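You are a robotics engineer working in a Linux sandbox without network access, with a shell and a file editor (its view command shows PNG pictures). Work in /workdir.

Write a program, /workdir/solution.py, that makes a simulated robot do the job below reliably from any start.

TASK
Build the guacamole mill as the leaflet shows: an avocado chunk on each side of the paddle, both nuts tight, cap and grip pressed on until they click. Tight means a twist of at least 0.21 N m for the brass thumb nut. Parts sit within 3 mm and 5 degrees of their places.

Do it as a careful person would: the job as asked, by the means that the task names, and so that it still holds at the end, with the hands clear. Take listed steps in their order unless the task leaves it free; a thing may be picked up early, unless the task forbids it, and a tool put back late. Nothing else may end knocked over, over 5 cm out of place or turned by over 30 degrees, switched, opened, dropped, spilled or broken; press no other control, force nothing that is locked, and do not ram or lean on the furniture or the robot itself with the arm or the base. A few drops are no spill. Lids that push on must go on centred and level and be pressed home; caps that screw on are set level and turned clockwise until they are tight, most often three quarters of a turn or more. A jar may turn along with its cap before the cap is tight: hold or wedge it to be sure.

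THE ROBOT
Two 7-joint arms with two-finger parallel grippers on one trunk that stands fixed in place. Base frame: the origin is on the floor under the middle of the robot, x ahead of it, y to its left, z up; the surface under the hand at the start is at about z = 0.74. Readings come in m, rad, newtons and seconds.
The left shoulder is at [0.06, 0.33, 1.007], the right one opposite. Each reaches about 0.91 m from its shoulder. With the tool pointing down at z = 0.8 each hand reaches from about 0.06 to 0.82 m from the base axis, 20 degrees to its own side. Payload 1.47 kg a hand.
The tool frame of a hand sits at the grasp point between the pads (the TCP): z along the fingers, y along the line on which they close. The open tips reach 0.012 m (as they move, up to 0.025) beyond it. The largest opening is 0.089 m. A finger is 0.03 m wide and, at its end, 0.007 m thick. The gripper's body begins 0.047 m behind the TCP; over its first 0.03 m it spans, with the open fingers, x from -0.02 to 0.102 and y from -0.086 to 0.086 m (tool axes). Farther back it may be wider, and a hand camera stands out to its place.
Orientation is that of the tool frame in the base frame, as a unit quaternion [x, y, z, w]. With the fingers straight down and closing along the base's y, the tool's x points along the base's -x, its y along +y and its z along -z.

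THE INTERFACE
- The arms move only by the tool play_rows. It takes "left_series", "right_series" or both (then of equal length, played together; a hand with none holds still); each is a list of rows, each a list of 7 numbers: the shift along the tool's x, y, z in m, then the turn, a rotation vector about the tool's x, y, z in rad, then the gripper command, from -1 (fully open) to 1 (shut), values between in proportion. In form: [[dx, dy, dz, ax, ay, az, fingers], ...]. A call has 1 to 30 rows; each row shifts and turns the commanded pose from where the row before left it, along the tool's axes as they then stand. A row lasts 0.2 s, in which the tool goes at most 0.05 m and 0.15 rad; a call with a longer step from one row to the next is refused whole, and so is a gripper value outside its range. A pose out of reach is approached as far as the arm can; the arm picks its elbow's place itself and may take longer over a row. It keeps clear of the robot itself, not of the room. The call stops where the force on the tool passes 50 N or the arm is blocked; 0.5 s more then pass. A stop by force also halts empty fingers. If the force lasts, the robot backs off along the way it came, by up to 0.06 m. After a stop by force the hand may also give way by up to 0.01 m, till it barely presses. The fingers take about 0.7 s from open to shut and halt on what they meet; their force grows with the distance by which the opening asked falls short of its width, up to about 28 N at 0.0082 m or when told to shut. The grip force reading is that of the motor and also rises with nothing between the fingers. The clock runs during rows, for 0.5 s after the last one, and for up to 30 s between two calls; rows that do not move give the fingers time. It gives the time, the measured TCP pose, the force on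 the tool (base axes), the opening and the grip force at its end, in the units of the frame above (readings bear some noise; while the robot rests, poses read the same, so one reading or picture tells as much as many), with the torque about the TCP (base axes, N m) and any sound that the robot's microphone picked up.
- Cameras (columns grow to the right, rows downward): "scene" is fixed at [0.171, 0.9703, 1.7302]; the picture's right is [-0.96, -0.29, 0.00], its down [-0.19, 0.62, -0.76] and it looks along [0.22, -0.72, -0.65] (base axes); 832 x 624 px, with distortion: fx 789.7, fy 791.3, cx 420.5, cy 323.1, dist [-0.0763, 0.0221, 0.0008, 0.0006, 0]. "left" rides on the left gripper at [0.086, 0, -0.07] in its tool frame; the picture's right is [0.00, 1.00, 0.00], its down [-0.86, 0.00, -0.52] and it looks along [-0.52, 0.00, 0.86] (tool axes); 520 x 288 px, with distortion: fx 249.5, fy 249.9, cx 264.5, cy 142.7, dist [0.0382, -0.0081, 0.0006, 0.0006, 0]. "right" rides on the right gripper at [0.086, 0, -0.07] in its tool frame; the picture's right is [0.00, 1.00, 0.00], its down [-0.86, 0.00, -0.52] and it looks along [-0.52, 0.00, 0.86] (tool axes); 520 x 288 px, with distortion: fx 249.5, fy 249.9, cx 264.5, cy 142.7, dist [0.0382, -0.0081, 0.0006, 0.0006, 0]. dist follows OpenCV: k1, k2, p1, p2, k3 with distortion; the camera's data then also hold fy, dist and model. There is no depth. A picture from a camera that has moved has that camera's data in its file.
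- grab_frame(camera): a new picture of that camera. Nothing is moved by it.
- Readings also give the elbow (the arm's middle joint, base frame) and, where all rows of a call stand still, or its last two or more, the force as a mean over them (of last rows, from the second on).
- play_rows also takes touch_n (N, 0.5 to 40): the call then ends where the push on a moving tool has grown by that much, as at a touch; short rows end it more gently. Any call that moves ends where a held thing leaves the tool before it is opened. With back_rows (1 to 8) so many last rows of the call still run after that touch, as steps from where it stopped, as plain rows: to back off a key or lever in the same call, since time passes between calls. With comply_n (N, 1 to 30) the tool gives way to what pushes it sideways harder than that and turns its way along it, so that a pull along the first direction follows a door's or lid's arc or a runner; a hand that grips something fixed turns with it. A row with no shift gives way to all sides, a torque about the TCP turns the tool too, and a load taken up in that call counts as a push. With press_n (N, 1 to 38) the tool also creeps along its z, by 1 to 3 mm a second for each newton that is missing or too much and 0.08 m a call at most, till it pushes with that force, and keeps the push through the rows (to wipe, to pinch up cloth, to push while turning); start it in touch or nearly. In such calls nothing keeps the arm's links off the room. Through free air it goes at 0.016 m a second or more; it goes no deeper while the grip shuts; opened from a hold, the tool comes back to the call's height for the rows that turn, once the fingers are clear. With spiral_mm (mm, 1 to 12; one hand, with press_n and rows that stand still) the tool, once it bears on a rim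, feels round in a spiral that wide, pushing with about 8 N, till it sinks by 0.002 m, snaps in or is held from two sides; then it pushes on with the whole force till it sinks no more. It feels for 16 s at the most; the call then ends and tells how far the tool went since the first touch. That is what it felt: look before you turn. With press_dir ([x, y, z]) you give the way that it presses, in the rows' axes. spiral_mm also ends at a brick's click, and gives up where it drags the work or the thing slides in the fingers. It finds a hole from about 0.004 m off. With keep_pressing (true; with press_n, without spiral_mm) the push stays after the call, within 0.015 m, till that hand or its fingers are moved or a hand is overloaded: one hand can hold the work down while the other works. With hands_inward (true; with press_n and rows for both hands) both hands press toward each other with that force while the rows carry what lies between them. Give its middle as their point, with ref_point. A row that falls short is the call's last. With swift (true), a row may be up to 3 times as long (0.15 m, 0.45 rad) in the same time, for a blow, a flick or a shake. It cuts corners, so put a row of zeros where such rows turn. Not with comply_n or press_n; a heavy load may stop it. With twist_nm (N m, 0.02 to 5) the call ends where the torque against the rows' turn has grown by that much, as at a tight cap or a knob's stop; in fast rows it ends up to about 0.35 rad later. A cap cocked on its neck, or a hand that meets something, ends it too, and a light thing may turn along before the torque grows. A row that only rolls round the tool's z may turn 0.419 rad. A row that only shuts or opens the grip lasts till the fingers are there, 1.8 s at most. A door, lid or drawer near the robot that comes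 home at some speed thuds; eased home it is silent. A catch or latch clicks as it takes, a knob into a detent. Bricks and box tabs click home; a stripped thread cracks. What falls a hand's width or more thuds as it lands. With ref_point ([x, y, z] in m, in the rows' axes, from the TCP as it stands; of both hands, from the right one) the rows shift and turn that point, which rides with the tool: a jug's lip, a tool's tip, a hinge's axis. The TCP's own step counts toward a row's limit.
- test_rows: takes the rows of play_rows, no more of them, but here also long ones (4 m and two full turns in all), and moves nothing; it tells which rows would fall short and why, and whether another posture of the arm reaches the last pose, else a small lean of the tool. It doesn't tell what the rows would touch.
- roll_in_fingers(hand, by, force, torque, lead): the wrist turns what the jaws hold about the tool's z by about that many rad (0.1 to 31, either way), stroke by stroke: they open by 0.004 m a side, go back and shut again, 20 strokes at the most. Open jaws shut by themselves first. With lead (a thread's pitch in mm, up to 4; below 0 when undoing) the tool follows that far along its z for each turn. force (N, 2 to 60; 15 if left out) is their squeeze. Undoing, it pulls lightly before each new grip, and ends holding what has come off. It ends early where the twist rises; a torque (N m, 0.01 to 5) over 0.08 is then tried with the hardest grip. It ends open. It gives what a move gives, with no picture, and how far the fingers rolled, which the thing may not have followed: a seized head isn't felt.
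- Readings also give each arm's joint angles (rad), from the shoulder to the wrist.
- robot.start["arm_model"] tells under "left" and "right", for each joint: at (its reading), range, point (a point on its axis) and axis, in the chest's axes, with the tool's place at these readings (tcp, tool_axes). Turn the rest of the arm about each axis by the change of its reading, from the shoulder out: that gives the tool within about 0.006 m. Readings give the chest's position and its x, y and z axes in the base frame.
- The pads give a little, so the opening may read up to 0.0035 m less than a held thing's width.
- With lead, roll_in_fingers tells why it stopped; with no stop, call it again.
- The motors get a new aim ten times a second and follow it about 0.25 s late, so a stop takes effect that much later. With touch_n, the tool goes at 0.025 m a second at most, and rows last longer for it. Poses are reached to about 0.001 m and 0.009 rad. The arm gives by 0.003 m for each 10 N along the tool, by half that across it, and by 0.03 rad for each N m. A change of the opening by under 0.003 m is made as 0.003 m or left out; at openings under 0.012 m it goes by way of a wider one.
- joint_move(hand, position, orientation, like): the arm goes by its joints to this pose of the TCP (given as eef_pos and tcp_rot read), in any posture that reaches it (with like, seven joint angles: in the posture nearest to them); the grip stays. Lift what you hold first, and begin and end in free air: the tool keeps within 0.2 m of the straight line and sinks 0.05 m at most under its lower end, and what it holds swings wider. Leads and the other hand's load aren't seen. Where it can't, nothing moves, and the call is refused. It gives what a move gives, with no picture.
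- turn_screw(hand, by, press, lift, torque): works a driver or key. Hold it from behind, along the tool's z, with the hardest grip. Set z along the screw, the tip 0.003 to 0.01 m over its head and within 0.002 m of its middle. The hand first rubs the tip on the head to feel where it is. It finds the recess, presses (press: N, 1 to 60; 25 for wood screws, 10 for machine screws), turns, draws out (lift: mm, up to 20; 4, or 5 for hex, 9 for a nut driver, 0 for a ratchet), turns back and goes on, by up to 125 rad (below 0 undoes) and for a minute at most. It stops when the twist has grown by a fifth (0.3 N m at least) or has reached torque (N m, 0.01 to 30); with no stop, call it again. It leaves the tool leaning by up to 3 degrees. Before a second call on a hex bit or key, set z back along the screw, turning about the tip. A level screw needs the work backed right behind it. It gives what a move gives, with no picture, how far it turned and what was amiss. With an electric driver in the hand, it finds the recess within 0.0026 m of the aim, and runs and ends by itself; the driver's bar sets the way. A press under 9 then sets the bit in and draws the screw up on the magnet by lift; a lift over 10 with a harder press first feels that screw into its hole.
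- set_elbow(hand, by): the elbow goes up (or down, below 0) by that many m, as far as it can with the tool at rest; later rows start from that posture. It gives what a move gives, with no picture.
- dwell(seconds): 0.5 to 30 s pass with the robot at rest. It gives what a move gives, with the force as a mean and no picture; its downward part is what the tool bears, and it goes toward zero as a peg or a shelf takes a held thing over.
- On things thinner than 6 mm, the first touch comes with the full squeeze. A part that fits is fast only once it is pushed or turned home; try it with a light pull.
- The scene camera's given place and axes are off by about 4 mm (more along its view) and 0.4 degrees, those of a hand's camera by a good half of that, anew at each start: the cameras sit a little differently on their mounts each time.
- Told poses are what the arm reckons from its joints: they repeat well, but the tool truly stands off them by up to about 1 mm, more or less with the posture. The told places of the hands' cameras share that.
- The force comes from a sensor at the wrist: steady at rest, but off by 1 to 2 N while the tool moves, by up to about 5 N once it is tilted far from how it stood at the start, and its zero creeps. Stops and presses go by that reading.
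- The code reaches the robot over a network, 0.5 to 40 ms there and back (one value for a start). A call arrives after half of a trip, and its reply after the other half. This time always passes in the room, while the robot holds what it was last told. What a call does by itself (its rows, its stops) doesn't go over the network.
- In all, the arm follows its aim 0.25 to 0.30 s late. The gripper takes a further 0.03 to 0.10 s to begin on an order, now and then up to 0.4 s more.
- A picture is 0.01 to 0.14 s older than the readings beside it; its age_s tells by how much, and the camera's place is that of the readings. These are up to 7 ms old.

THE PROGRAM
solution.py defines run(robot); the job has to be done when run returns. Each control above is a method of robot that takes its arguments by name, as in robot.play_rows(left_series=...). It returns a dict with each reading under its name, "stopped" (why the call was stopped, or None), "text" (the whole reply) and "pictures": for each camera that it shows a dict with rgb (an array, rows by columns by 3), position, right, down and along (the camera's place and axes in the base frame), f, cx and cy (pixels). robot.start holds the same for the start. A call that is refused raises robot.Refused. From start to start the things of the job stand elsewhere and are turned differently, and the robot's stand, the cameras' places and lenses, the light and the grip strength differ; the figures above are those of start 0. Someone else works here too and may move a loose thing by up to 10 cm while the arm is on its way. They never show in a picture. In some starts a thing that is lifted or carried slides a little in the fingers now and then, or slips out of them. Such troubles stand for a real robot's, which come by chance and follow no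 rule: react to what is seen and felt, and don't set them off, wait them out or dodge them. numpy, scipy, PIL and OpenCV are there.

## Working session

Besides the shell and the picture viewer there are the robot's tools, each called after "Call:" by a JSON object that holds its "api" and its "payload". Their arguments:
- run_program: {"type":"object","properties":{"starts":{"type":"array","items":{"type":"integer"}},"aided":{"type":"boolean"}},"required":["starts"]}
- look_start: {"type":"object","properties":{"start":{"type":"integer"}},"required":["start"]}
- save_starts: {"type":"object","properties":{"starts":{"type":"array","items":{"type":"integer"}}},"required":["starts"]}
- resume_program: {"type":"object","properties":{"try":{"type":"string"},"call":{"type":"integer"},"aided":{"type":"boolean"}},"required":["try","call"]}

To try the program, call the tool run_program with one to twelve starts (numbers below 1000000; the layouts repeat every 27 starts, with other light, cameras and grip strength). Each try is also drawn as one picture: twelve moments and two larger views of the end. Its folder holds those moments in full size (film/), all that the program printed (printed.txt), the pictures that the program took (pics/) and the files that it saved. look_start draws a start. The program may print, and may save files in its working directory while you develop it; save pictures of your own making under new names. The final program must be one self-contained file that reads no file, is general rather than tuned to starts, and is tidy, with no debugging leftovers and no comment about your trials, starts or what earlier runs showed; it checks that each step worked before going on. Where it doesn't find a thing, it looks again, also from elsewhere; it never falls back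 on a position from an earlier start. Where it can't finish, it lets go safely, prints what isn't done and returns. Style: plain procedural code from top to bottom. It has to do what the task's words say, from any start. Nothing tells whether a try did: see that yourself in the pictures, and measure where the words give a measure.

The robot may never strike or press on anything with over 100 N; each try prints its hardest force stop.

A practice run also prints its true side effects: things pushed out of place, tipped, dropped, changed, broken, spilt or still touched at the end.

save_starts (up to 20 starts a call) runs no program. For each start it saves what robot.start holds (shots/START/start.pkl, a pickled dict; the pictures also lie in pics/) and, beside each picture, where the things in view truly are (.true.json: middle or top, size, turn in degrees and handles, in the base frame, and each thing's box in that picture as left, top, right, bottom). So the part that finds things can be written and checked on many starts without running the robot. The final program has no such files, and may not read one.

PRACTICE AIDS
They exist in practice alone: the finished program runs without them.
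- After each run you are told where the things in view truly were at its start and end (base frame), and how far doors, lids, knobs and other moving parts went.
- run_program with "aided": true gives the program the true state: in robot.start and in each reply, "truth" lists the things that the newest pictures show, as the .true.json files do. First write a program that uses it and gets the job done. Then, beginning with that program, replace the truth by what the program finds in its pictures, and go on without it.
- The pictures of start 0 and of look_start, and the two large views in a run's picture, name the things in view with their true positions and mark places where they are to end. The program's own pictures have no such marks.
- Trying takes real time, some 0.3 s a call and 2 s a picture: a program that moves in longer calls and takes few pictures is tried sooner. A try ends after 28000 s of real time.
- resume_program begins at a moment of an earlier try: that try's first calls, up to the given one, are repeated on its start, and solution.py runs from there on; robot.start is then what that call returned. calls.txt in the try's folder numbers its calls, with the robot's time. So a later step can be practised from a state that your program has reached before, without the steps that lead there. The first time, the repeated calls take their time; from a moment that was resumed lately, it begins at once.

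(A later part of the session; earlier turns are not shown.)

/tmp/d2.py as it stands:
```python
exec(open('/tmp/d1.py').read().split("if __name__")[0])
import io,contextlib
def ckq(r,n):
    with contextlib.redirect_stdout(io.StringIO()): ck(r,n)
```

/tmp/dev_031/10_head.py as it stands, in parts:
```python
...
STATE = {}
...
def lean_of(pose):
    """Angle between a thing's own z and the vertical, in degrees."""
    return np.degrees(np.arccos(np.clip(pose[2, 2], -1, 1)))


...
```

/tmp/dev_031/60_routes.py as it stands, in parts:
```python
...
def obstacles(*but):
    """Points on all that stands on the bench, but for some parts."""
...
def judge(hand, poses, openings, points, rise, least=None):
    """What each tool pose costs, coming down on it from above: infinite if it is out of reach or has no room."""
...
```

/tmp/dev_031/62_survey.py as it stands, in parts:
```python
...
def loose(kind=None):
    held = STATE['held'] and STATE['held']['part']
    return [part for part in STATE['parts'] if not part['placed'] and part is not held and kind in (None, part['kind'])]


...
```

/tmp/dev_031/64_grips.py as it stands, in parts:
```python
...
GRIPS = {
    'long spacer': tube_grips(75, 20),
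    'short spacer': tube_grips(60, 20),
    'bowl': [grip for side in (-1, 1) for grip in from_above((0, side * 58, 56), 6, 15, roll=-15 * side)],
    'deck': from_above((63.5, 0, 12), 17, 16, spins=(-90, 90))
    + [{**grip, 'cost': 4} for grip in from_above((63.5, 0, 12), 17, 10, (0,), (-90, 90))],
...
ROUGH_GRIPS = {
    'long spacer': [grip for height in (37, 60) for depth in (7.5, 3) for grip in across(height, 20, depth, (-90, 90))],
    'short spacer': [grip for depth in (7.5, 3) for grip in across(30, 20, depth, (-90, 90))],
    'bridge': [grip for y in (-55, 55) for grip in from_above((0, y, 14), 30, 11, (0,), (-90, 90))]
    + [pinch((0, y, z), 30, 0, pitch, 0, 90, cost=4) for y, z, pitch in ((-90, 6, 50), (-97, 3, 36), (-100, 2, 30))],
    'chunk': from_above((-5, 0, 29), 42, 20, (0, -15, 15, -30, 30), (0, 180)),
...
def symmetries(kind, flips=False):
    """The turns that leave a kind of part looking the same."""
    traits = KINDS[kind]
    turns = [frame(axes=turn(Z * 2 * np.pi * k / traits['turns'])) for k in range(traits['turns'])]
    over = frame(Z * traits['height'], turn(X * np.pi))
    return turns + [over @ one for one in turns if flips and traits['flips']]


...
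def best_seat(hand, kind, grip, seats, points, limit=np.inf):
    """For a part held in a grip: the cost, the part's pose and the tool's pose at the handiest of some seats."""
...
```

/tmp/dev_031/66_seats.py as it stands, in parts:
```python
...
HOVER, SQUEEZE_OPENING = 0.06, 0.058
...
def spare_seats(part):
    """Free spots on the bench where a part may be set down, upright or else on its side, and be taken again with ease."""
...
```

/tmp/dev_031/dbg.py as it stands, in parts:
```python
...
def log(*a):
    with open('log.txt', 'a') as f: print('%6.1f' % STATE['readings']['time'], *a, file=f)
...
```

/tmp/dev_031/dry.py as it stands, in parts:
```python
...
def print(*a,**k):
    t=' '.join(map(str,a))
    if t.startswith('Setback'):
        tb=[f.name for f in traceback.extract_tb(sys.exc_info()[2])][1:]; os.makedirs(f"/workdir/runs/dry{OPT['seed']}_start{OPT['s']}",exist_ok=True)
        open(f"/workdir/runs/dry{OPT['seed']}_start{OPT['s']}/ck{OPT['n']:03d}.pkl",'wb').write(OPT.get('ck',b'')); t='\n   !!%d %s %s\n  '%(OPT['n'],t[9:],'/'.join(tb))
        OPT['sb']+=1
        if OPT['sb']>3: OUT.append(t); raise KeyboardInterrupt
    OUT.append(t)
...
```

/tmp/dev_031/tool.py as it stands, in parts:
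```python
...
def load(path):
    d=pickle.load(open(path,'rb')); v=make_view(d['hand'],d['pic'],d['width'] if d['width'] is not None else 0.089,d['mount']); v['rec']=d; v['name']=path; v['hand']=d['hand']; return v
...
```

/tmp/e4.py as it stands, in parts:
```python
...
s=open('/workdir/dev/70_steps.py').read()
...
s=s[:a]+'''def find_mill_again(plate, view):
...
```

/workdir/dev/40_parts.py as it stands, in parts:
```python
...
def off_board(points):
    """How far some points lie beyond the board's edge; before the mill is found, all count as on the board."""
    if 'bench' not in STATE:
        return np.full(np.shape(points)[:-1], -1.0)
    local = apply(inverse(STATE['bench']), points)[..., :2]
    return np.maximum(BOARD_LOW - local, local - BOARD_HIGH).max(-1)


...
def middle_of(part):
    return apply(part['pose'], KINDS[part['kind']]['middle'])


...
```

```bash
cd /workdir; cat > /tmp/fin.py <<'E'
import pickle,glob,sys,re,numpy as np
def w(a,p=180): return (a+p/2)%p-p/2
for run in sorted(glob.glob('/workdir/runs/'+sys.argv[1]+'*')):
    last={}
    for f in sorted(glob.glob(run+'/v*.pkl'),key=lambda f:int(f.split('/v')[-1][:-4]))[-60:]:
        by={}
        for t in pickle.load(open(f,'rb'))['truth'] or []: by.setdefault(t['name'],[]).append(t)
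        for k,v in by.items():
            if len(v)>=len(last.get(k,[])): last[k]=v
    if 'mill base' not in last or 'mashing paddle' not in last: continue
    b=last['mill base'][0]; c=np.array(b['centre']); y=np.radians(b['yaw']+90); R=np.array([[np.cos(y),np.sin(y)],[-np.sin(y),np.cos(y)]])
    def loc(t): return (R@(np.array(t['centre'])-c)[:2]*1000).round().astype(int)
    o=run[-12:]
    for k in ('little blue bowl','mashing paddle','peeled avocado chunk','black crank'):
        for t in last.get(k,[]): o+=' | %s %s y%d t%d'%(k.split()[-1][:5],loc(t),w(t['yaw']-b['yaw']) if 'bowl' not in k else 0,t['tilt'])
    L=open(run+'/log.txt').read()
    print(o)
E
python3 /tmp/fin.py 031;  python3 /tmp/fin.py 029; python3 /tmp/fin.py 027
```

```text
031_start271 | bowl [-1  0] y0 t0 | paddl [-2 -1] y-2 t1 | chunk [27  1] y7 t0 | chunk [-34   8] y-15 t0 | crank [ -2 -34] y-2 t4
031_start272 | bowl [ 0 -1] y0 t0 | paddl [ 1 -2] y1 t0 | chunk [-26  -3] y1 t0 | chunk [30 -1] y-1 t0 | crank [  2 -34] y1 t2
031_start274 | bowl [-2  0] y0 t0 | paddl [ 0 -1] y1 t0 | chunk [-28  -2] y0 t0 | chunk [29  0] y1 t0 | crank [  1 -33] y2 t2
031_start276 | bowl [-2  1] y0 t0 | paddl [ 1 -1] y-1 t1 | chunk [-27  -2] y0 t0 | chunk [30 -1] y0 t0 | crank [  1 -34] y0 t3
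031_start277 | bowl [ 2 -1] y0 t0 | paddl [ 1 -2] y1 t0 | chunk [-27  -2] y1 t0 | chunk [28 -1] y0 t0 | crank [  1 -34] y1 t2
031_start278 | bowl [2 0] y0 t0 | paddl [ 1 -1] y0 t0 | chunk [-28   0] y1 t0 | chunk [30  1] y0 t0 | crank [  1 -33] y0 t2
031_start279 | bowl [2 0] y0 t0 | paddl [ 0 -2] y-1 t1 | chunk [28 -1] y0 t0 | chunk [-29  -2] y1 t0 | crank [  0 -33] y-1 t2
031_start280 | bowl [-2  1] y0 t0 | paddl [-1  0] y5 t2 | chunk [-28   3] y0 t0 | chunk [28  2] y1 t0 | crank [ -1 -33] y1 t4
031_start283 | bowl [-1  1] y0 t0 | paddl [1 0] y1 t0 | chunk [30  0] y1 t0 | chunk [-27   0] y1 t0 | crank [  2 -32] y1 t2
031_start285 | bowl [2 1] y0 t0 | paddl [ 1 -1] y-1 t1 | chunk [30  1] y3 t0 | chunk [-28   0] y5 t0 | crank [  1 -34] y0 t3
031_start286 | bowl [ 2 -1] y0 t0 | paddl [ 1 -1] y1 t1 | chunk [30  0] y0 t0 | chunk [-26  -3] y1 t0 | crank [  2 -34] y2 t3
031_start287 | bowl [-1  1] y0 t0 | paddl [ 0 -1] y0 t2 | chunk [-29   1] y1 t0 | chunk [29 -1] y0 t0 | crank [  1 -34] y0 t4
/029_start56 | bowl [  25 -220] y0 t0 | paddl [ -85 -345] y0 t0 | chunk [ -93 -200] y0 t0 | chunk [-163 -200] y0 t0 | crank [-185   69] y0 t0
/029_start58 | bowl [  34 -225] y0 t0 | paddl [ -85 -345] y0 t0 | chunk [ -94 -200] y0 t0 | chunk [-164 -200] y0 t0 | crank [-185   69] y0 t0
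/029_start62 | bowl [  25 -220] y0 t0 | paddl [ -85 -345] y0 t0 | chunk [ -93 -200] y0 t0 | chunk [-163 -200] y0 t0 | crank [-185   69] y0 t0
/029_start67 | bowl [  25 -220] y0 t0 | paddl [ -85 -345] y0 t0 | chunk [ -94 -200] y0 t0 | chunk [-164 -200] y0 t0 | crank [-185   69] y0 t0
/029_start69 | bowl [  25 -220] y0 t0 | paddl [ -85 -345] y0 t0 | chunk [ -93 -200] y0 t0 | chunk [-163 -200] y0 t0 | crank [-185   69] y0 t0
/029_start71 | bowl [  43 -232] y0 t0 | paddl [ -85 -345] y0 t0 | chunk [ -93 -200] y0 t0 | chunk [-163 -200] y0 t0 | crank [-185   69] y0 t0
/029_start74 | bowl [  25 -220] y0 t0 | paddl [ -85 -345] y0 t0 | chunk [ -94 -200] y0 t0 | chunk [-164 -200] y0 t0 | crank [-185   69] y0 t0
/029_start75 | bowl [  53 -208] y0 t0 | paddl [ -85 -345] y0 t0 | chunk [ -93 -200] y0 t0 | chunk [-163 -200] y0 t0 | crank [-185   69] y0 t0
/029_start76 | bowl [  25 -220] y0 t0 | paddl [ -85 -345] y0 t0 | chunk [ -93 -200] y0 t0 | chunk [-163 -200] y0 t0 | crank [-185   69] y0 t0
/029_start77 | bowl [  26 -219] y0 t0 | paddl [ -84 -346] y0 t0 | chunk [ -93 -200] y0 t0 | chunk [-163 -200] y0 t0 | crank [-185   68] y0 t0
/029_start78 | bowl [  11 -205] y0 t0 | paddl [ -86 -344] y0 t0 | chunk [ -94 -199] y0 t0 | chunk [-164 -199] y0 t0 | crank [-185   70] y0 t0
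/029_start79 | bowl [  25 -220] y0 t0 | paddl [ -85 -345] y0 t0 | chunk [ -93 -200] y0 t0 | chunk [-163 -200] y0 t0 | crank [-185   69] y0 t0
027_start108 | bowl [-1  1] y0 t0 | paddl [  85 -170] y-6 t96 | chunk [ -92 -200] y0 t0 | chunk [-162 -200] y0 t0 | crank [-185   69] y0 t0
027_start126 | bowl [-1  1] y0 t0 | paddl [ 1 -2] y0 t0 | chunk [-28  -3] y1 t0 | chunk [-164 -192] y2 t0 | crank [-184   72] y-1 t0
027_start134 | bowl [ 1 -1] y0 t0 | paddl [ -25 -335] y10 t91 | chunk [ -94 -200] y0 t0 | chunk [-164 -200] y0 t0 | crank [-186   69] y0 t0
027_start167 | bowl [1 0] y0 t0 | paddl [-2 -2] y1 t0 | chunk [26 -1] y1 t0 | chunk [-29  -1] y1 t0 | crank [ -1 -34] y1 t3
```

```bash
cd /workdir; for r in runs/031_*; do echo -n "${r: -3}: "; awk '/=====/{k=$3} /in hand/{ if (NF>13) print k,$0}' $r/log.txt | sed 's/\[/ /g; s/\]/ /g' | awk '{n=NF; r=$(n-6); z=$(n-8); if (r>2||r<-2||z>0.002||z<-0.002) printf "%s(%s,%s) ",$1,r,z*1000}'; echo; done
```

```text
271: short(0.0004,0) short(0.0005,0) grip(-5.6,-0.4) 
272: deck(2.6,0) chunk(0.0002,0) short(-4.1,-0.8) grip(-1.2,2.4) 
274: long(-6.8,0.3) chunk(0.,0) short(0.0005,0) nut(0.,0) nut(0.,0) 
276: long(0.0004,0) long(0.0004,0) deck(0.0001,0) sieve(0.0002,0) short(0.0002,0) short(0.0001,0) nut(0.,0) 
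277: chunk(0.3,-2.6) short(0.0004,0) nut(0.,0) nut(0.,0) 
278: long(0.0002,0) bowl(-0.4,-2.8) deck(-3.4,-3.2) paddle(0.0006,0) chunk(-4.5,-6.6) 
279: deck(-9.8,2.9) deck(2.,-5.5) hopper(0.0006,0) chunk(-6.1,-4) short(0.0001,0) short(0.,0) nut(0.0001,0) 
280: chunk(0.0001,0) chunk(-6.9,-0.5) chunk(-6.8,-0.7) short(0.0003,0) nut(0.,0) crank(5.5,-1) 
283: bowl(0.2,-2.8) chunk(-6.5,-0.6) chunk(-5.1,-0.6) short(0.0002,0) short(0.0001,0) nut(0.,0) crank(4.4,-2) 
285: long(0.0006,0) hopper(0.0003,0) chunk(6.,2.3) chunk(6.,1.5) chunk(-5.2,-0.1) short(0.0006,0) nut(0.0001,0) 
286: nut(0.0001,0) nut(0.0001,0) nut(2.1,-1) 
287: long(0.0001,0) bowl(0.001,0) paddle(-0.7,-11.8) chunk(0.,0) chunk(-3.,-4.5) short(0.0001,0) bridge(-0.1,-4.3) grip(-0.0004,0) grip(-3.1,-2) 
```

```bash
cd /workdir; cat /tmp/dryA.txt | cut -c1-420; ls runs/dry*
```

```text
19:0 102s lon:r1.3@60 lon:r1.3@60 bow:r0.9 >bri:l5.8 dec:l1.2 hop:l0.8 sie:l2.6 pad:r0.5 chu:r5.6@9 chu:r6.3@9 sho:r1.0@60 sho:r1.0@60 bri:l3.2 nut:r2.0 nut:r2.2 cra:r1.1 cap:r2.5 >gri:r8.8 gri:l6.3 The mill is built.
20:0 202s lon:r1.3@60 lon:r1.3@60 bow:r0.9 >bri:r2.5 dec:l1.1 hop:l0.8 sie:l2.6 pad:r0.5 chu:r5.6@9 chu:r6.3@9 sho:r4.3 sho:r3.0 bri:r1.0 nut:r2.1 >nut:r8.9 nut:r2.1 cra:r1.2 >cap:r17.9 >cap:l3.3@5 cap:l2.3 gri:r6.6 The mill is built.
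21:0 107s (no hopper) lon:r1.3@60 lon:r1.3@60 bow:r0.9 >bri:r2.9 dec:l1.2 hop:r0.8 sie:l2.6 pad:r0.5 chu:r5.7@9 chu:r5.3@5 sho:r2.4@60 sho:r1.0@60 bri:r1.0 nut:r2.8 nut:r2.2 cra:r1.1 cap:r2.6 gri:r0.8 The mill is built.
22:0 135s (weak hopper) lon:r1.3@60 lon:r3.2 bow:r0.9 >bri:r4.7 dec:l1.1 hop:l0.8 sie:r3.6 pad:r0.5 chu:r6.2@9 chu:r6.8@9 sho:r1.0@60 sho:r3.3 bri:r0.8 nut:r2.1 nut:r2.2 cra:r1.5 
   !!32 there is no way to move the cap aside. advance/put_in/set_aside
   
   !!33 there is no way to move the cap aside. advance/put_in/set_aside
   
   !!34 there is no way to move the cap aside. advance/put_in/set_aside
   
   !!35 there is no way to move the cap aside. advance/put_in/set_aside
   GIVEN UP
23:0 134s lon:r1.3@60 lon:r1.3@60 bow:r0.9 >bri:r5.1 dec:l1.8 hop:l0.8 sie:l2.6 pad:r0.5 chu:r5.6@9 chu:r7.1@9 sho:r1.0@60 sho:r1.0@60 bri:r0.8 nut:r2.1 nut:r2.1 cra:r2.9 cap:r2.5 gri:r0.8 The mill is built.
24:0 107s (no hopper) lon:r1.3@60 lon:r1.3@60 bow:r0.9 >bri:r2.9 dec:l1.2 hop:r0.8 sie:l2.6 pad:r0.5 chu:r5.7@9 chu:r6.3@9 sho:r1.0@60 sho:r1.0@60 bri:r1.0 nut:r2.0 nut:r2.1 cra:r1.3 cap:r2.4 gri:r0.7 The mill is built.
25:0 172s lon:r1.3@60 lon:r2.8@60 bow:r0.9 >cap:r0.9 >bri:r5.4 dec:l1.2 hop:l0.8 sie:l2.6 pad:r0.5 chu:r6.3@9 chu:r8.6@16 sho:r1.0@60 sho:r2.9 bri:r1.6 nut:r2.1 nut:r2.3 cra:r1.2 cap:r2.4 gri:l4.9 The mill is built.
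22:0 143s lon:r1.3@60 lon:r2.8 bow:r1.0 >bri:r5.0 dec:l5.0 hop:l0.8 sie:r3.6 pad:r0.5 chu:r5.6@9 chu:r7.1@9 sho:r1.0@60 sho:r3.4 bri:r0.8 nut:r2.3 nut:r2.1 cra:r1.0 
   !!32 there is no way to move the cap aside. advance/put_in/set_aside
   
   !!33 there is no way to move the cap aside. advance/put_in/set_aside
   
   !!34 there is no way to move the cap aside. advance/put_in/set_aside
   
   !!35 there is no way to move the cap aside. advance/put_in/set_aside
   GIVEN UP
24:0 111s lon:r1.3@60 lon:r3.8 bow:r0.9 >bri:r2.8 dec:l1.2 hop:l0.8 sie:l2.6 pad:r0.5 chu:r5.7@9 chu:r6.3@9 sho:r1.0@60 sho:r1.0@60 bri:r1.0 nut:r2.0 nut:r2.1 cra:r1.3 cap:r2.4 gri:r0.7 The mill is built.
19:1 163s lon:r1.3@60 lon:r1.3@60 bow:r0.9 >bri:l6.0 dec:l1.2 hop:l0.8 sie:l2.6 [shove base [10 64]] pad:r0.5 chu:r5.7@9 [shove chunk [ 33 -42]] chu:r7.0@9 sho:r1.0@60 sho:r1.0@60 bri:l1.5 nut:r2.0 [shove nut [44 31]] nut:r2.1 cra:r1.1 cap:r2.4 >gri:r8.1 gri:r3.4 The mill is built.
20:1 160s lon:r1.3@60 lon:r1.3@60 bow:r0.9 >bri:r2.4 [shove deck [-26  56]] dec:l2.4 [shove hopper [ 15 -57]] hop:l0.8 sie:l2.6 pad:r0.5 chu:r5.6@9 chu:r6.3@9 sho:r4.5 sho:r3.0 bri:r1.0 [shove base [ 39 -51]] nut:r2.1 >nut:r8.3 nut:r2.2 cra:r1.4 >cap:r17.9 >cap:r4.8@9 cap:r3.5 gri:r6.5 The mill is built.
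21:1 143s (no hopper) lon:r1.3@60 lon:r1.3@60 bow:r0.9 >bri:r2.7 [shove deck [-31  85]] dec:l1.2 hop:r0.8 [shove sieve [12 51]] sie:l2.6 pad:r0.5 chu:r5.7@9 chu:r5.3@5 [shove base [59 62]] sho:r2.5@60 sho:r2.4@60 bri:r1.0 nut:r2.8 >nut:r0.8 >nut:r0.6 nut:l3.1 cra:r1.0 cap:l3.4 gri:r0.8 The mill is built.
22:1 141s (weak hopper) lon:r1.3@60 lon:r3.2 bow:r0.9 [shove base [  8 -95]] >bri:r4.8 >chu:r4.0 dec:r2.2 hop:l0.9 sie:r3.6 pad:r0.4 chu:r6.3@5 chu:r10.3@5 sho:r1.0@60 sho:r3.3 [shove base [-19  70]] bri:r1.6 [shove base [22 72]] nut:r2.1 nut:r2.2 cra:r1.6 
   !!33 there is no way to move the cap aside. advance/put_in/set_aside
   
   !!34 there is no way to move the cap aside. advance/put_in/set_aside
   
   !!35 there is no way to move the cap aside. advance/put_in/set_aside
   
   !!36 there is no way to move the cap aside. advance/put_in/set_aside
   GIVEN UP
23:1 102s [shove base [51  5]] lon:r1.3@60 lon:r1.3@60 bow:r0.9 dec:r3.0 hop:l0.8 sie:r3.6 pad:r0.5 chu:r5.6@9 chu:r6.4@9 [shove base [-47  18]] sho:r1.0@60 [shove base [ 33 -62]] sho:r1.0@60 bri:r0.9 nut:r2.0 nut:r2.1 cra:r2.9 cap:r2.5 gri:r0.7 The mill is built.
24:1 100s (no hopper) lon:r1.3@60 lon:r1.3@60 bow:r0.9 >bri:r2.7 dec:l1.2 hop:r0.8 sie:l2.6 pad:r0.5 chu:r5.7@9 chu:r6.3@9 sho:r1.0@60 sho:r1.0@60 [shove base [ -9 -90]] bri:r0.9 [shove base [  3 -80]] [shove base [-8 76]] nut:r2.0 nut:r2.1 cra:r1.5 cap:r2.5 gri:r0.7 The mill is built.
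25:1 342s lon:r1.3@60 lon:r2.8@60 [shove base [ 45 -21]] bow:r0.9 >cap:r1.0 dec:l1.2 hop:l0.8 sie:r3.6 [shove base [-8 71]] pad:r2.0 chu:r6.3@9 >chu:r1.7 >chu:l0.9 >chu:l0.6 >chu:l0.9 >chu:l0.6 >chu:l0.9 >chu:l0.6 [shove base [ -8 -85]] chu:r7.6@5 sho:r1.0@60 sho:r2.9@20 bri:r2.0 nut:r2.1 >nut:r1.2 >nut:r0.9 >nut:l0.9 >nut:r0.9 >nut:l0.9 >nut:r0.9 >nut:l0.9 >nut:r0.9 >nut:l0.9 >nut:r0.9 >nut:l0.9 >nut:r0.9 >nut:l0.9 
0:1 278s lon:r1.3@60 lon:r3.5@20 [shove base [66 36]] bow:r0.9 dec:r2.2 hop:l0.9 sie:r3.6 pad:r0.5 chu:r6.4@9 >chu:r0.8 >chu:r0.7 >chu:r0.9 >chu:r0.6 >chu:r0.9 >chu:r0.6 [shove chunk [61 26]] >chu:r0.8 >chu:r0.7 [shove base [ -7 -68]] chu:r7.8@16 sho:r1.0@60 sho:r3.1@20 bri:r0.9 nut:r2.2 >nut:r4.3 >nut:r0.9 >nut:l0.8 >nut:l0.6 >nut:l0.8 >nut:l0.6 >nut:l0.8 >nut:l0.6 >nut:l0.8 >nut:l0.6 >nut:l0.8 >nut:l0.6 >nut:l0.8 >
18:1 323s (weak hopper) lon:r10.0@60 lon:r3.9@60 bow:r0.9 >bri:r4.8 dec:l3.5 hop:l0.8 [shove base [51 43]] sie:l6.0 pad:r2.0 chu:r8.0@5 >chu:r1.1 [shove chunk [ 39 -43]] >chu:l0.7 >chu:l1.1 >chu:l0.6 >chu:l1.0 >chu:l0.6 >chu:l0.9 >chu:l0.7 >chu:l0.9 [shove chunk [55 56]] >chu:l1.3 >chu:l0.8 >chu:l1.0 >chu:l0.8 >chu:l1.0 >chu:l0.8 >chu:l1.0 >chu:l0.8 >chu:l1.0 Not done: chunk, short spacer, bridge, nut, crank, cap, gr
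26:1 190s [shove base [19 45]] lon:r1.3@60 [shove base [-10 -51]] lon:r2.6@20 bow:r0.9 >bri:r9.6 dec:l1.2 [shove base [ 35 -91]] hop:l0.9 sie:r3.6 pad:r0.4 >sho:r0.8 chu:r11.3@9 chu:r10.1 
   !!19 no clear route for the right hand. advance/put_in/carry_to/travel
   chu:r10.7 
   !!20 no clear route for the right hand. advance/put_in/carry_to/travel
   chu:r12.5@20 sho:r1.0@60 sho:r1.0@60 bri:r2.8 nut:r2.4 >nut:r16.6 >nut:r6.1@12 nut:r3.2 cra:r1.5 cap:r3.3 gri:r6.0 The mill is built.
5:1 111s lon:r1.3@60 lon:r1.3@60 bow:r1.0 >bri:r2.6 dec:l1.2 [shove base [  5 -77]] hop:l0.8 sie:l2.6 pad:r0.4 
   !!16 there is no way to move the chunk aside. advance/put_in/set_aside
   chu:r8.1@5 [shove base [ 8 78]] chu:r5.7@9 sho:r1.0@60 sho:r2.4@60 bri:r0.9 nut:r2.0 [shove base [ -5 -51]] >nut:r4.2 nut:r2.1 cra:r1.2 
   !!34 there is no way to move the cap aside. advance/put_in/set_aside
   
   !!35 there is no way to move the cap aside. advance/put_in/set_aside
   
   !!36 there is no way to move the cap aside. advance/put_in/set_aside
   GIVEN UP
5:1 113s lon:r1.3@60 lon:r1.3@60 bow:r1.0 >bri:r2.4 dec:l1.1 [shove base [  5 -77]] hop:l0.8 sie:l2.6 pad:r0.5 
   !!16 there is no way to move the chunk aside. advance/put_in/set_aside
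   chu:r8.1@5 [shove base [ 32 -64]] chu:r16.6@20 sho:r1.0@60 sho:r2.4@60 bri:r1.1 nut:r2.1 [shove base [ -7 -56]] >nut:r4.8 nut:r2.2 cra:r1.4 
   !!34 there is no way to move the cap aside. advance/put_in/set_aside
   
   !!35 there is no way to move the cap aside. advance/put_in/set_aside
   
   !!36 there is no way to move the cap aside. advance/put_in/set_aside
   GIVEN UP
5:1 147s (weak hopper) lon:r1.3@60 lon:r1.3@60 bow:r1.0 >bri:r3.0 dec:l1.2 [shove base [  5 -77]] hop:l0.8 sie:l2.6 pad:r0.5 
   !!16 there is no way to move the chunk aside. advance/put_in/set_aside
   chu:r8.1@5 [shove base [ 8 78]] chu:r5.7@9 sho:r1.0@60 sho:r2.4@60 bri:r0.9 nut:r2.0 [shove base [ -5 -51]] >nut:r5.7 nut:r2.1 cra:r1.2 >cap:r16.6 >cap:l5.8@9 cap:l2.3 >gri:r7.3 gri:r4.2 The mill is built.
3:1 100s (weak hopper) lon:r1.3@60 [shove base [30 53]] lon:r5.3@60 bow:r0.9 dec:l1.2 hop:l0.8 [shove base [-13 -93]] sie:l2.6 pad:r0.5 chu:r5.7@9 [shove base [ 19 -87]] >chu:r2.8 chu:l5.2@5 sho:r1.0@60 sho:r2.8 bri:r1.0 nut:r2.1 nut:r2.2 cra:r1.4 cap:r2.5 gri:r4.4 The mill is built.
12:1 0s Traceback (most recent call last):
  File "/workdir/dev/dry.py", line 110, in dry
    try: run(Dry(s))
         ~~~^^^^^^^^
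  File "/workdir/dev/75_job.py", line 146, in run
    ready = attempt(take_stock)
  File "/workdir/dev/75_job.py", line 133, in attempt
    action(*arguments)
    ~~~~~~^^^^^^^^^^^^
  File "/workdir/dev/dry.py", line 83, in take_stock
    scene(OPT['s'])
    ~~~~~^^^^^^^^^^
  File "/workdir/dev/dry.py", line 19, in scene
    if OPT.get('run'): return real_scene(OPT['run'])
                              ~~~~~~~~~~^^^^^^^^^^^^
  File "/workdir/dev/dry.py", line 10, in real_scene
    STATE['bench'],STATE['battens'],STATE['parts']=d['bench'],d['battens'],d['parts']
                                                              ~^^^^^^^^^^^
KeyError: 'battens'

runs/dry0_start18:
ck009.pkl
ck010.pkl
ck011.pkl
ck012.pkl

runs/dry0_start22:
ck032.pkl
ck033.pkl
ck034.pkl
ck035.pkl

runs/dry1_start22:
ck033.pkl
ck034.pkl
ck035.pkl
ck036.pkl

runs/dry1_start26:
ck019.pkl
ck020.pkl

runs/dry1_start5:
ck016.pkl
ck034.pkl
ck035.pkl
ck036.pkl
```

```bash
cd /workdir; cat > /tmp/e1.py <<'E'
exec(open('/tmp/d2.py').read())
def wh(run,n,kind,hands=('right','left'),G=None):
  ckq(run,n)
  part=loose(kind)[0]; pts=obstacles(); print(run,'bench',STATE['bench'][:3,3],'part',middle_of(part),'axis',part['pose'][:3,2],'off board',off_board(middle_of(part)),[(p['kind'],middle_of(p).round(3)) for p in loose() if p is not part])
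  S=spare_seats(part); print([(tuple(s['pose'][:2,3].round(2).tolist()),round(lean_of(s['pose'])),round(float(s['cost']),1)) for s in S if not s['short']])
  for hand in hands:
   for g in G or GRIPS[kind]+ROUGH_GRIPS[kind]:
    tools=[part['pose']@one@g['pose'] for one in symmetries(kind,True)]; tools=[t for t in tools if t[2,2]<-0.45]
    if not tools: continue
    c=judge(hand,tools,[g['width']+0.006,g['width']],pts,HOVER)
    print(hand,round(g['cost'],1),len(tools),round(c.min(),1),'seat',best_seat(hand,kind,g,S,obstacles(part))[0] if np.isfinite(c.min()) else '',end=' ')
    best=sorted(tools,key=lambda t:abs(t[2,1]))[:1]; why(hand,best,[g['width']+0.006,g['width']],pts,HOVER)
if __name__=='__main__':
  wh('dry0_start22',32,'cap'); wh('dry1_start5',34,'cap')
E
python3 /tmp/e1.py; cp /tmp/e1.py /tmp/wh.py; sed -i '/^if __name__/,$d' /tmp/wh.py
```

```text
dry0_start22 bench [ 0.5624 -0.1464  0.752 ] part [ 0.3203 -0.2395  0.7487] axis [-0.6845 -0.729  -0.0004] off board 0.016976537399584296 [('grip', array([ 0.313, -0.298,  0.752]))]
[((0.42, -0.37), 0, 0.2), ((0.37, -0.42), 0, 0.2), ((0.41, 0.08), 0, 0.3), ((0.35, -0.48), 0, 0.7), ((0.35, -0.54), 0, 0.7), ((0.35, 0.07), 0, 0.8), ((0.42, -0.36), 90, 12.4), ((0.41, 0.07), 90, 12.4), ((0.34, 0.07), 90, 12.5), ((0.42, -0.38), 90, 12.7), ((0.37, -0.41), 90, 12.8), ((0.35, -0.47), 90, 14.0), ((0.41, -0.37), 90, 14.4), ((0.36, -0.42), 90, 14.4), ((0.34, -0.48), 90, 14.6), ((0.34, -0.54), 90, 14.7)]
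right 1.1 7 inf seat     hd   47 tilt 45 False False [-0.59  0.52  0.    3.16 -0.99 -0.99 -0.64] dq 0.55 arm -0.079 head 0.0022 gap 0.0012 box 0
right 1.1 7 inf seat     hd -133 tilt 45 False False [-0.59  0.52  0.    3.16 -0.99 -0.99  2.5 ] dq 0.55 arm -0.079 head -0.0038 gap 0.0012 box 1
right 1.4 5 inf seat     hd   47 tilt 52 False False [-0.74  0.72  0.    3.11 -1.09 -1.09 -0.81] dq 0.45 arm -0.091 head 0.0022 gap 0.0011 box 2
right 1.4 5 inf seat     hd -133 tilt 52 False False [-0.74  0.72  0.    3.11 -1.1  -1.09  2.33] dq 0.45 arm -0.091 head -0.0196 gap 0.0011 box 3
right 1.7 3 inf seat     hd   47 tilt 60 False False [-0.9   0.92  0.    3.04 -1.25 -1.12 -0.93] dq 0.38 arm -0.087 head 0.0022 gap 0.0000 box 2
right 1.7 3 inf seat     hd -133 tilt 60 False False [-0.9   0.93  0.    3.04 -1.26 -1.12  2.21] dq 0.38 arm -0.087 head -0.0372 gap 0.0000 box 3
right 2.9 9 inf seat     hd   47 tilt  0 True True [ 0.34 -0.16  0.    2.93  0.    0.37 -0.48] dq 0.29 arm 0.036 head -0.0098 gap 0.0000 box 0
right 2.9 9 inf seat     hd -133 tilt  0 True True [ 0.34 -0.16  0.    2.93  0.    0.37  2.66] dq 0.29 arm 0.036 head -0.0098 gap 0.0000 box 1
left 1.1 7 inf seat     hd   47 tilt 45 False False [ 1.4   1.45  0.    0.39 -0.62  1.8   2.23] dq 0.09 arm -0.052 head 0.0022 gap 0.0012 box 0
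left 1.1 7 inf seat     hd -133 tilt 45 False False [ 1.4   1.45  0.    0.39 -0.62  1.8  -0.91] dq 0.09 arm -0.052 head -0.0038 gap 0.0012 box 1
left 1.4 5 inf seat     hd   47 tilt 52 False False [ 1.44  1.64  0.    0.08 -0.72  1.96  2.16] dq 0.10 arm -0.077 head 0.0022 gap 0.0011 box 2
left 1.4 5 inf seat     hd -133 tilt 52 False False [ 1.43  1.39  0.    0.53 -0.68  1.81 -0.86] dq 0.09 arm -0.070 head -0.0196 gap 0.0011 box 3
left 1.7 3 inf seat     hd   47 tilt 60 False False [ 1.47  1.6   0.    0.22 -0.79  1.99  2.21] dq 0.08 arm -0.095 head 0.0022 gap 0.0000 box 2
left 1.7 3 inf seat     hd -133 tilt 60 False False [ 1.46  1.45  0.    0.49 -0.76  1.9  -0.85] dq 0.08 arm -0.089 head -0.0372 gap 0.0000 box 3
left 2.9 9 inf seat     hd   47 tilt  0 True True [ 1.14  0.77  0.    1.52 -0.    0.85  1.96] dq 0.12 arm 0.051 head -0.0098 gap 0.0000 box 0
left 2.9 9 inf seat     hd -133 tilt  0 True True [ 1.14  0.77  0.    1.52 -0.    0.85 -1.18] dq 0.12 arm 0.051 head -0.0098 gap 0.0000 box 1
dry1_start5 bench [ 0.4649 -0.0506  0.752 ] part [ 0.2169 -0.0999  0.7491] axis [ 0.4104 -0.9119  0.0014] off board 0.02357966664105693 [('grip', array([ 0.297, -0.192,  0.765]))]
[((0.47, -0.02), 0, 0.3), ((0.31, 0.17), 0, 0.3), ((0.47, 0.04), 0, 0.3), ((0.31, 0.23), 0, 0.3), ((0.25, 0.17), 0, 0.8), ((0.25, 0.23), 0, 0.9), ((0.3, 0.17), 90, 12.3), ((0.47, 0.03), 90, 12.3), ((0.47, -0.03), 90, 12.3), ((0.24, 0.17), 90, 12.5), ((0.24, 0.23), 90, 12.5), ((0.47, -0.02), 90, 12.5), ((0.26, 0.17), 90, 13.2)]
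right 1.1 7 inf seat     hd  114 tilt 45 False False [ 0.04  0.51  0.    2.67 -1.92 -0.77 -0.06] dq 0.29 arm 0.018 head -0.0023 gap 0.0000 box 2
right 1.1 7 inf seat     hd  -66 tilt 45 True True [ 0.46 -0.05  0.    2.91  1.33  0.81  0.39] dq 0.32 arm 0.043 head -0.0152 gap 0.0000 box 3
right 1.4 5 inf seat     hd  114 tilt 52 False False [-0.03  0.64  0.    2.62 -1.94 -0.86 -0.14] dq 0.24 arm 0.012 head -0.0033 gap 0.0000 box 2
right 1.4 5 inf seat     hd  -66 tilt 52 True True [0.33 0.05 0.   2.87 1.32 0.94 0.27] dq 0.31 arm 0.030 head -0.0309 gap 0.0000 box 3
right 1.7 3 inf seat     hd  114 tilt 60 False False [-0.08  0.78  0.    2.55 -1.97 -0.96 -0.21] dq 0.23 arm -0.001 head -0.0047 gap 0.0000 box 2
right 1.7 3 inf seat     hd  -66 tilt 60 True True [0.21 0.19 0.   2.81 1.29 1.08 0.15] dq 0.30 arm 0.015 head -0.0486 gap 0.0000 box 3
right 2.9 9 inf seat     hd  114 tilt  0 True True [ 0.98 -0.16  0.    2.93 -0.    0.37 -1.01] dq 0.29 arm 0.040 head 0.0017 gap 0.0008 box 0
right 2.9 9 inf seat     hd  -66 tilt  0 True True [ 0.98 -0.16  0.    2.93 -0.    0.37  2.13] dq 0.29 arm 0.040 head 0.0017 gap 0.0008 box 1
left 1.1 7 inf seat     hd  114 tilt 45 True True [ 1.2   0.94  0.    1.26  0.04  1.73 -3.1 ] dq 0.11 arm 0.030 head -0.0023 gap 0.0000 box 2
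left 1.1 7 inf seat     hd  -66 tilt 45 True True [1.2  0.94 0.   1.26 0.04 1.73 0.04] dq 0.11 arm 0.030 head -0.0152 gap 0.0000 box 3
left 1.4 5 inf seat     hd  114 tilt 52 True True [ 1.2   1.11  0.    0.99  0.04  1.94 -3.1 ] dq 0.10 arm 0.030 head -0.0033 gap 0.0000 box 2
left 1.4 5 inf seat     hd  -66 tilt 52 True True [1.2  1.12 0.   0.99 0.04 1.94 0.04] dq 0.10 arm 0.030 head -0.0309 gap 0.0000 box 3
left 1.7 3 inf seat     hd  114 tilt 60 False False [ 1.19  1.47  0.    0.4   0.05  2.31 -3.08] dq 0.09 arm 0.015 head -0.0047 gap 0.0000 box 2
left 1.7 3 inf seat     hd  -66 tilt 60 False False [1.19 1.47 0.   0.4  0.05 2.31 0.06] dq 0.09 arm 0.015 head -0.0486 gap 0.0000 box 3
left 2.9 9 inf seat     hd  114 tilt  0 True True [ 1.22  0.31  0.    2.3  -0.    0.53 -3.07] dq 0.16 arm 0.099 head 0.0017 gap 0.0008 box 0
left 2.9 9 inf seat     hd  -66 tilt  0 True True [ 1.22  0.31  0.    2.3  -0.    0.53  0.07] dq 0.16 arm 0.099 head 0.0017 gap 0.0008 box 1
```

```bash
cd /workdir; cat dev/plantest.py | head -50; grep -n "ground(\|TABLE_EDGE" dev/[1-7]*.py
```

```text
exec(open('/workdir/dev/tool.py').read())
import time
def scene(s):
    STATE.pop('bench',None); get_ready(Fake(s)); P=[]
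    for t in alltruth(s):
        k,p=true_pose(t)
        if k=='leaflet' or any(q['kind']==k and np.linalg.norm(q['pose'][:2,3]-p[:2,3])<0.005 for q in P): continue
        if t['tilt']>1:
            if t['tilt']<80: continue
            p=resting(k,np.array(t['centre']),np.radians(t['yaw']),90,0.74 if t['centre'][2]<0.756 else 0.752)
        else: p[2,3]=min([0.752,0.761,0.74],key=lambda z:abs(z-p[2,3]))
        P.append({'kind':k,'pose':p,'placed':k=='base','score':1})
    STATE['parts']=P; STATE['bench']=placed('base')[0]['pose']
    for p in P:
        length, spots = BATTENS.get(p['kind'], (0, ()))
        STATE['battens'] += [apply(shifted(p['pose'], Z * (BOARD_TOP - p['pose'][2, 3])), slab(length, 12, 0, 9, y=y, spacing=3)) for y in spots]
    P.append({'kind':'leaflet','pose':STATE['bench']@frame([0.17,0.02,-0.012]),'placed':True,'score':1})
def fake_aside(p):
    pl=plan_aside(p); seats=pl and pl['seats']
    if not pl: return ' %s:NOASIDE'%p['kind']
    c,seat,tool=best_seat(pl['hand'],p['kind'],pl['grip'],seats,obstacles(p)); p['pose']=shifted(tool@inverse(pl['grip']['pose']),-Z*seat['short'])
    return ' %s>%s'%(p['kind'][:6],(apply(inverse(STATE['bench']),middle_of(p))[:2]*1000).astype(int))
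if __name__=='__main__':
  for s in map(int,sys.argv[1:]):
    scene(s); o=''; t0=time.time()
    for kind in PLACES:
        if kind=='deck':
            for p in under_deck(): o+=fake_aside(p)
        for n in range(KINDS[kind]['count']):
            L=sorted(loose(kind),key=lambda p:lean_of(p['pose'])); place=free_seats(kind)[0]['place']
            if L:
                p=L[0]; pl=plan_pick(p,GRIPS[kind],free_seats(kind))
                for _ in range(2):
                  if not pl:
                    o+=fake_aside(in_the_way(p) or p); pl=plan_pick(p,GRIPS[kind],free_seats(kind))
                if pl:
                    c,seat,tool=best_seat(pl['hand'],kind,pl['grip'],free_seats(kind),obstacles(p)); place=seat['place']
                    o+=' %s:%s%.1f'%(kind[:3],pl['hand'][0],pl['cost'])
                else: o+=' %s:NOPLAN'%kind
                STATE['parts']=[q for q in STATE['parts'] if q is not p]
            STATE['parts'].append({'kind':kind,'pose':places(kind)[place],'placed':True,'score':1,'place':place})
    print(s,'%.0fs'%(time.time()-t0),o,flush=True)
dev/40_parts.py:11:TABLE_EDGE, WALL = -0.254, -0.575
dev/40_parts.py:108:def ground(points):
dev/50_seeing.py:169:            mask &= (local[..., 0] > TABLE_EDGE + 3 * MM) & (local[..., 1] > WALL + 10 * MM)
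dev/50_seeing.py:299:        (points[:, 2] - ground(points)).min() < 12 * MM or cKDTree(obstacles()).query(points)[0].min() < 7 * MM)
dev/60_routes.py:50:    return np.minimum(points[..., 2] - ground(points), to_wall(points) - 0.008).min(1)
dev/66_seats.py:100:            to_edges = apply(inverse(STATE['bench']), points)[..., :2].min(1) - [TABLE_EDGE + 0.025, WALL + 0.06]
dev/66_seats.py:105:                pose = shifted(shape, [*spot[:2], ground(spot)])
```

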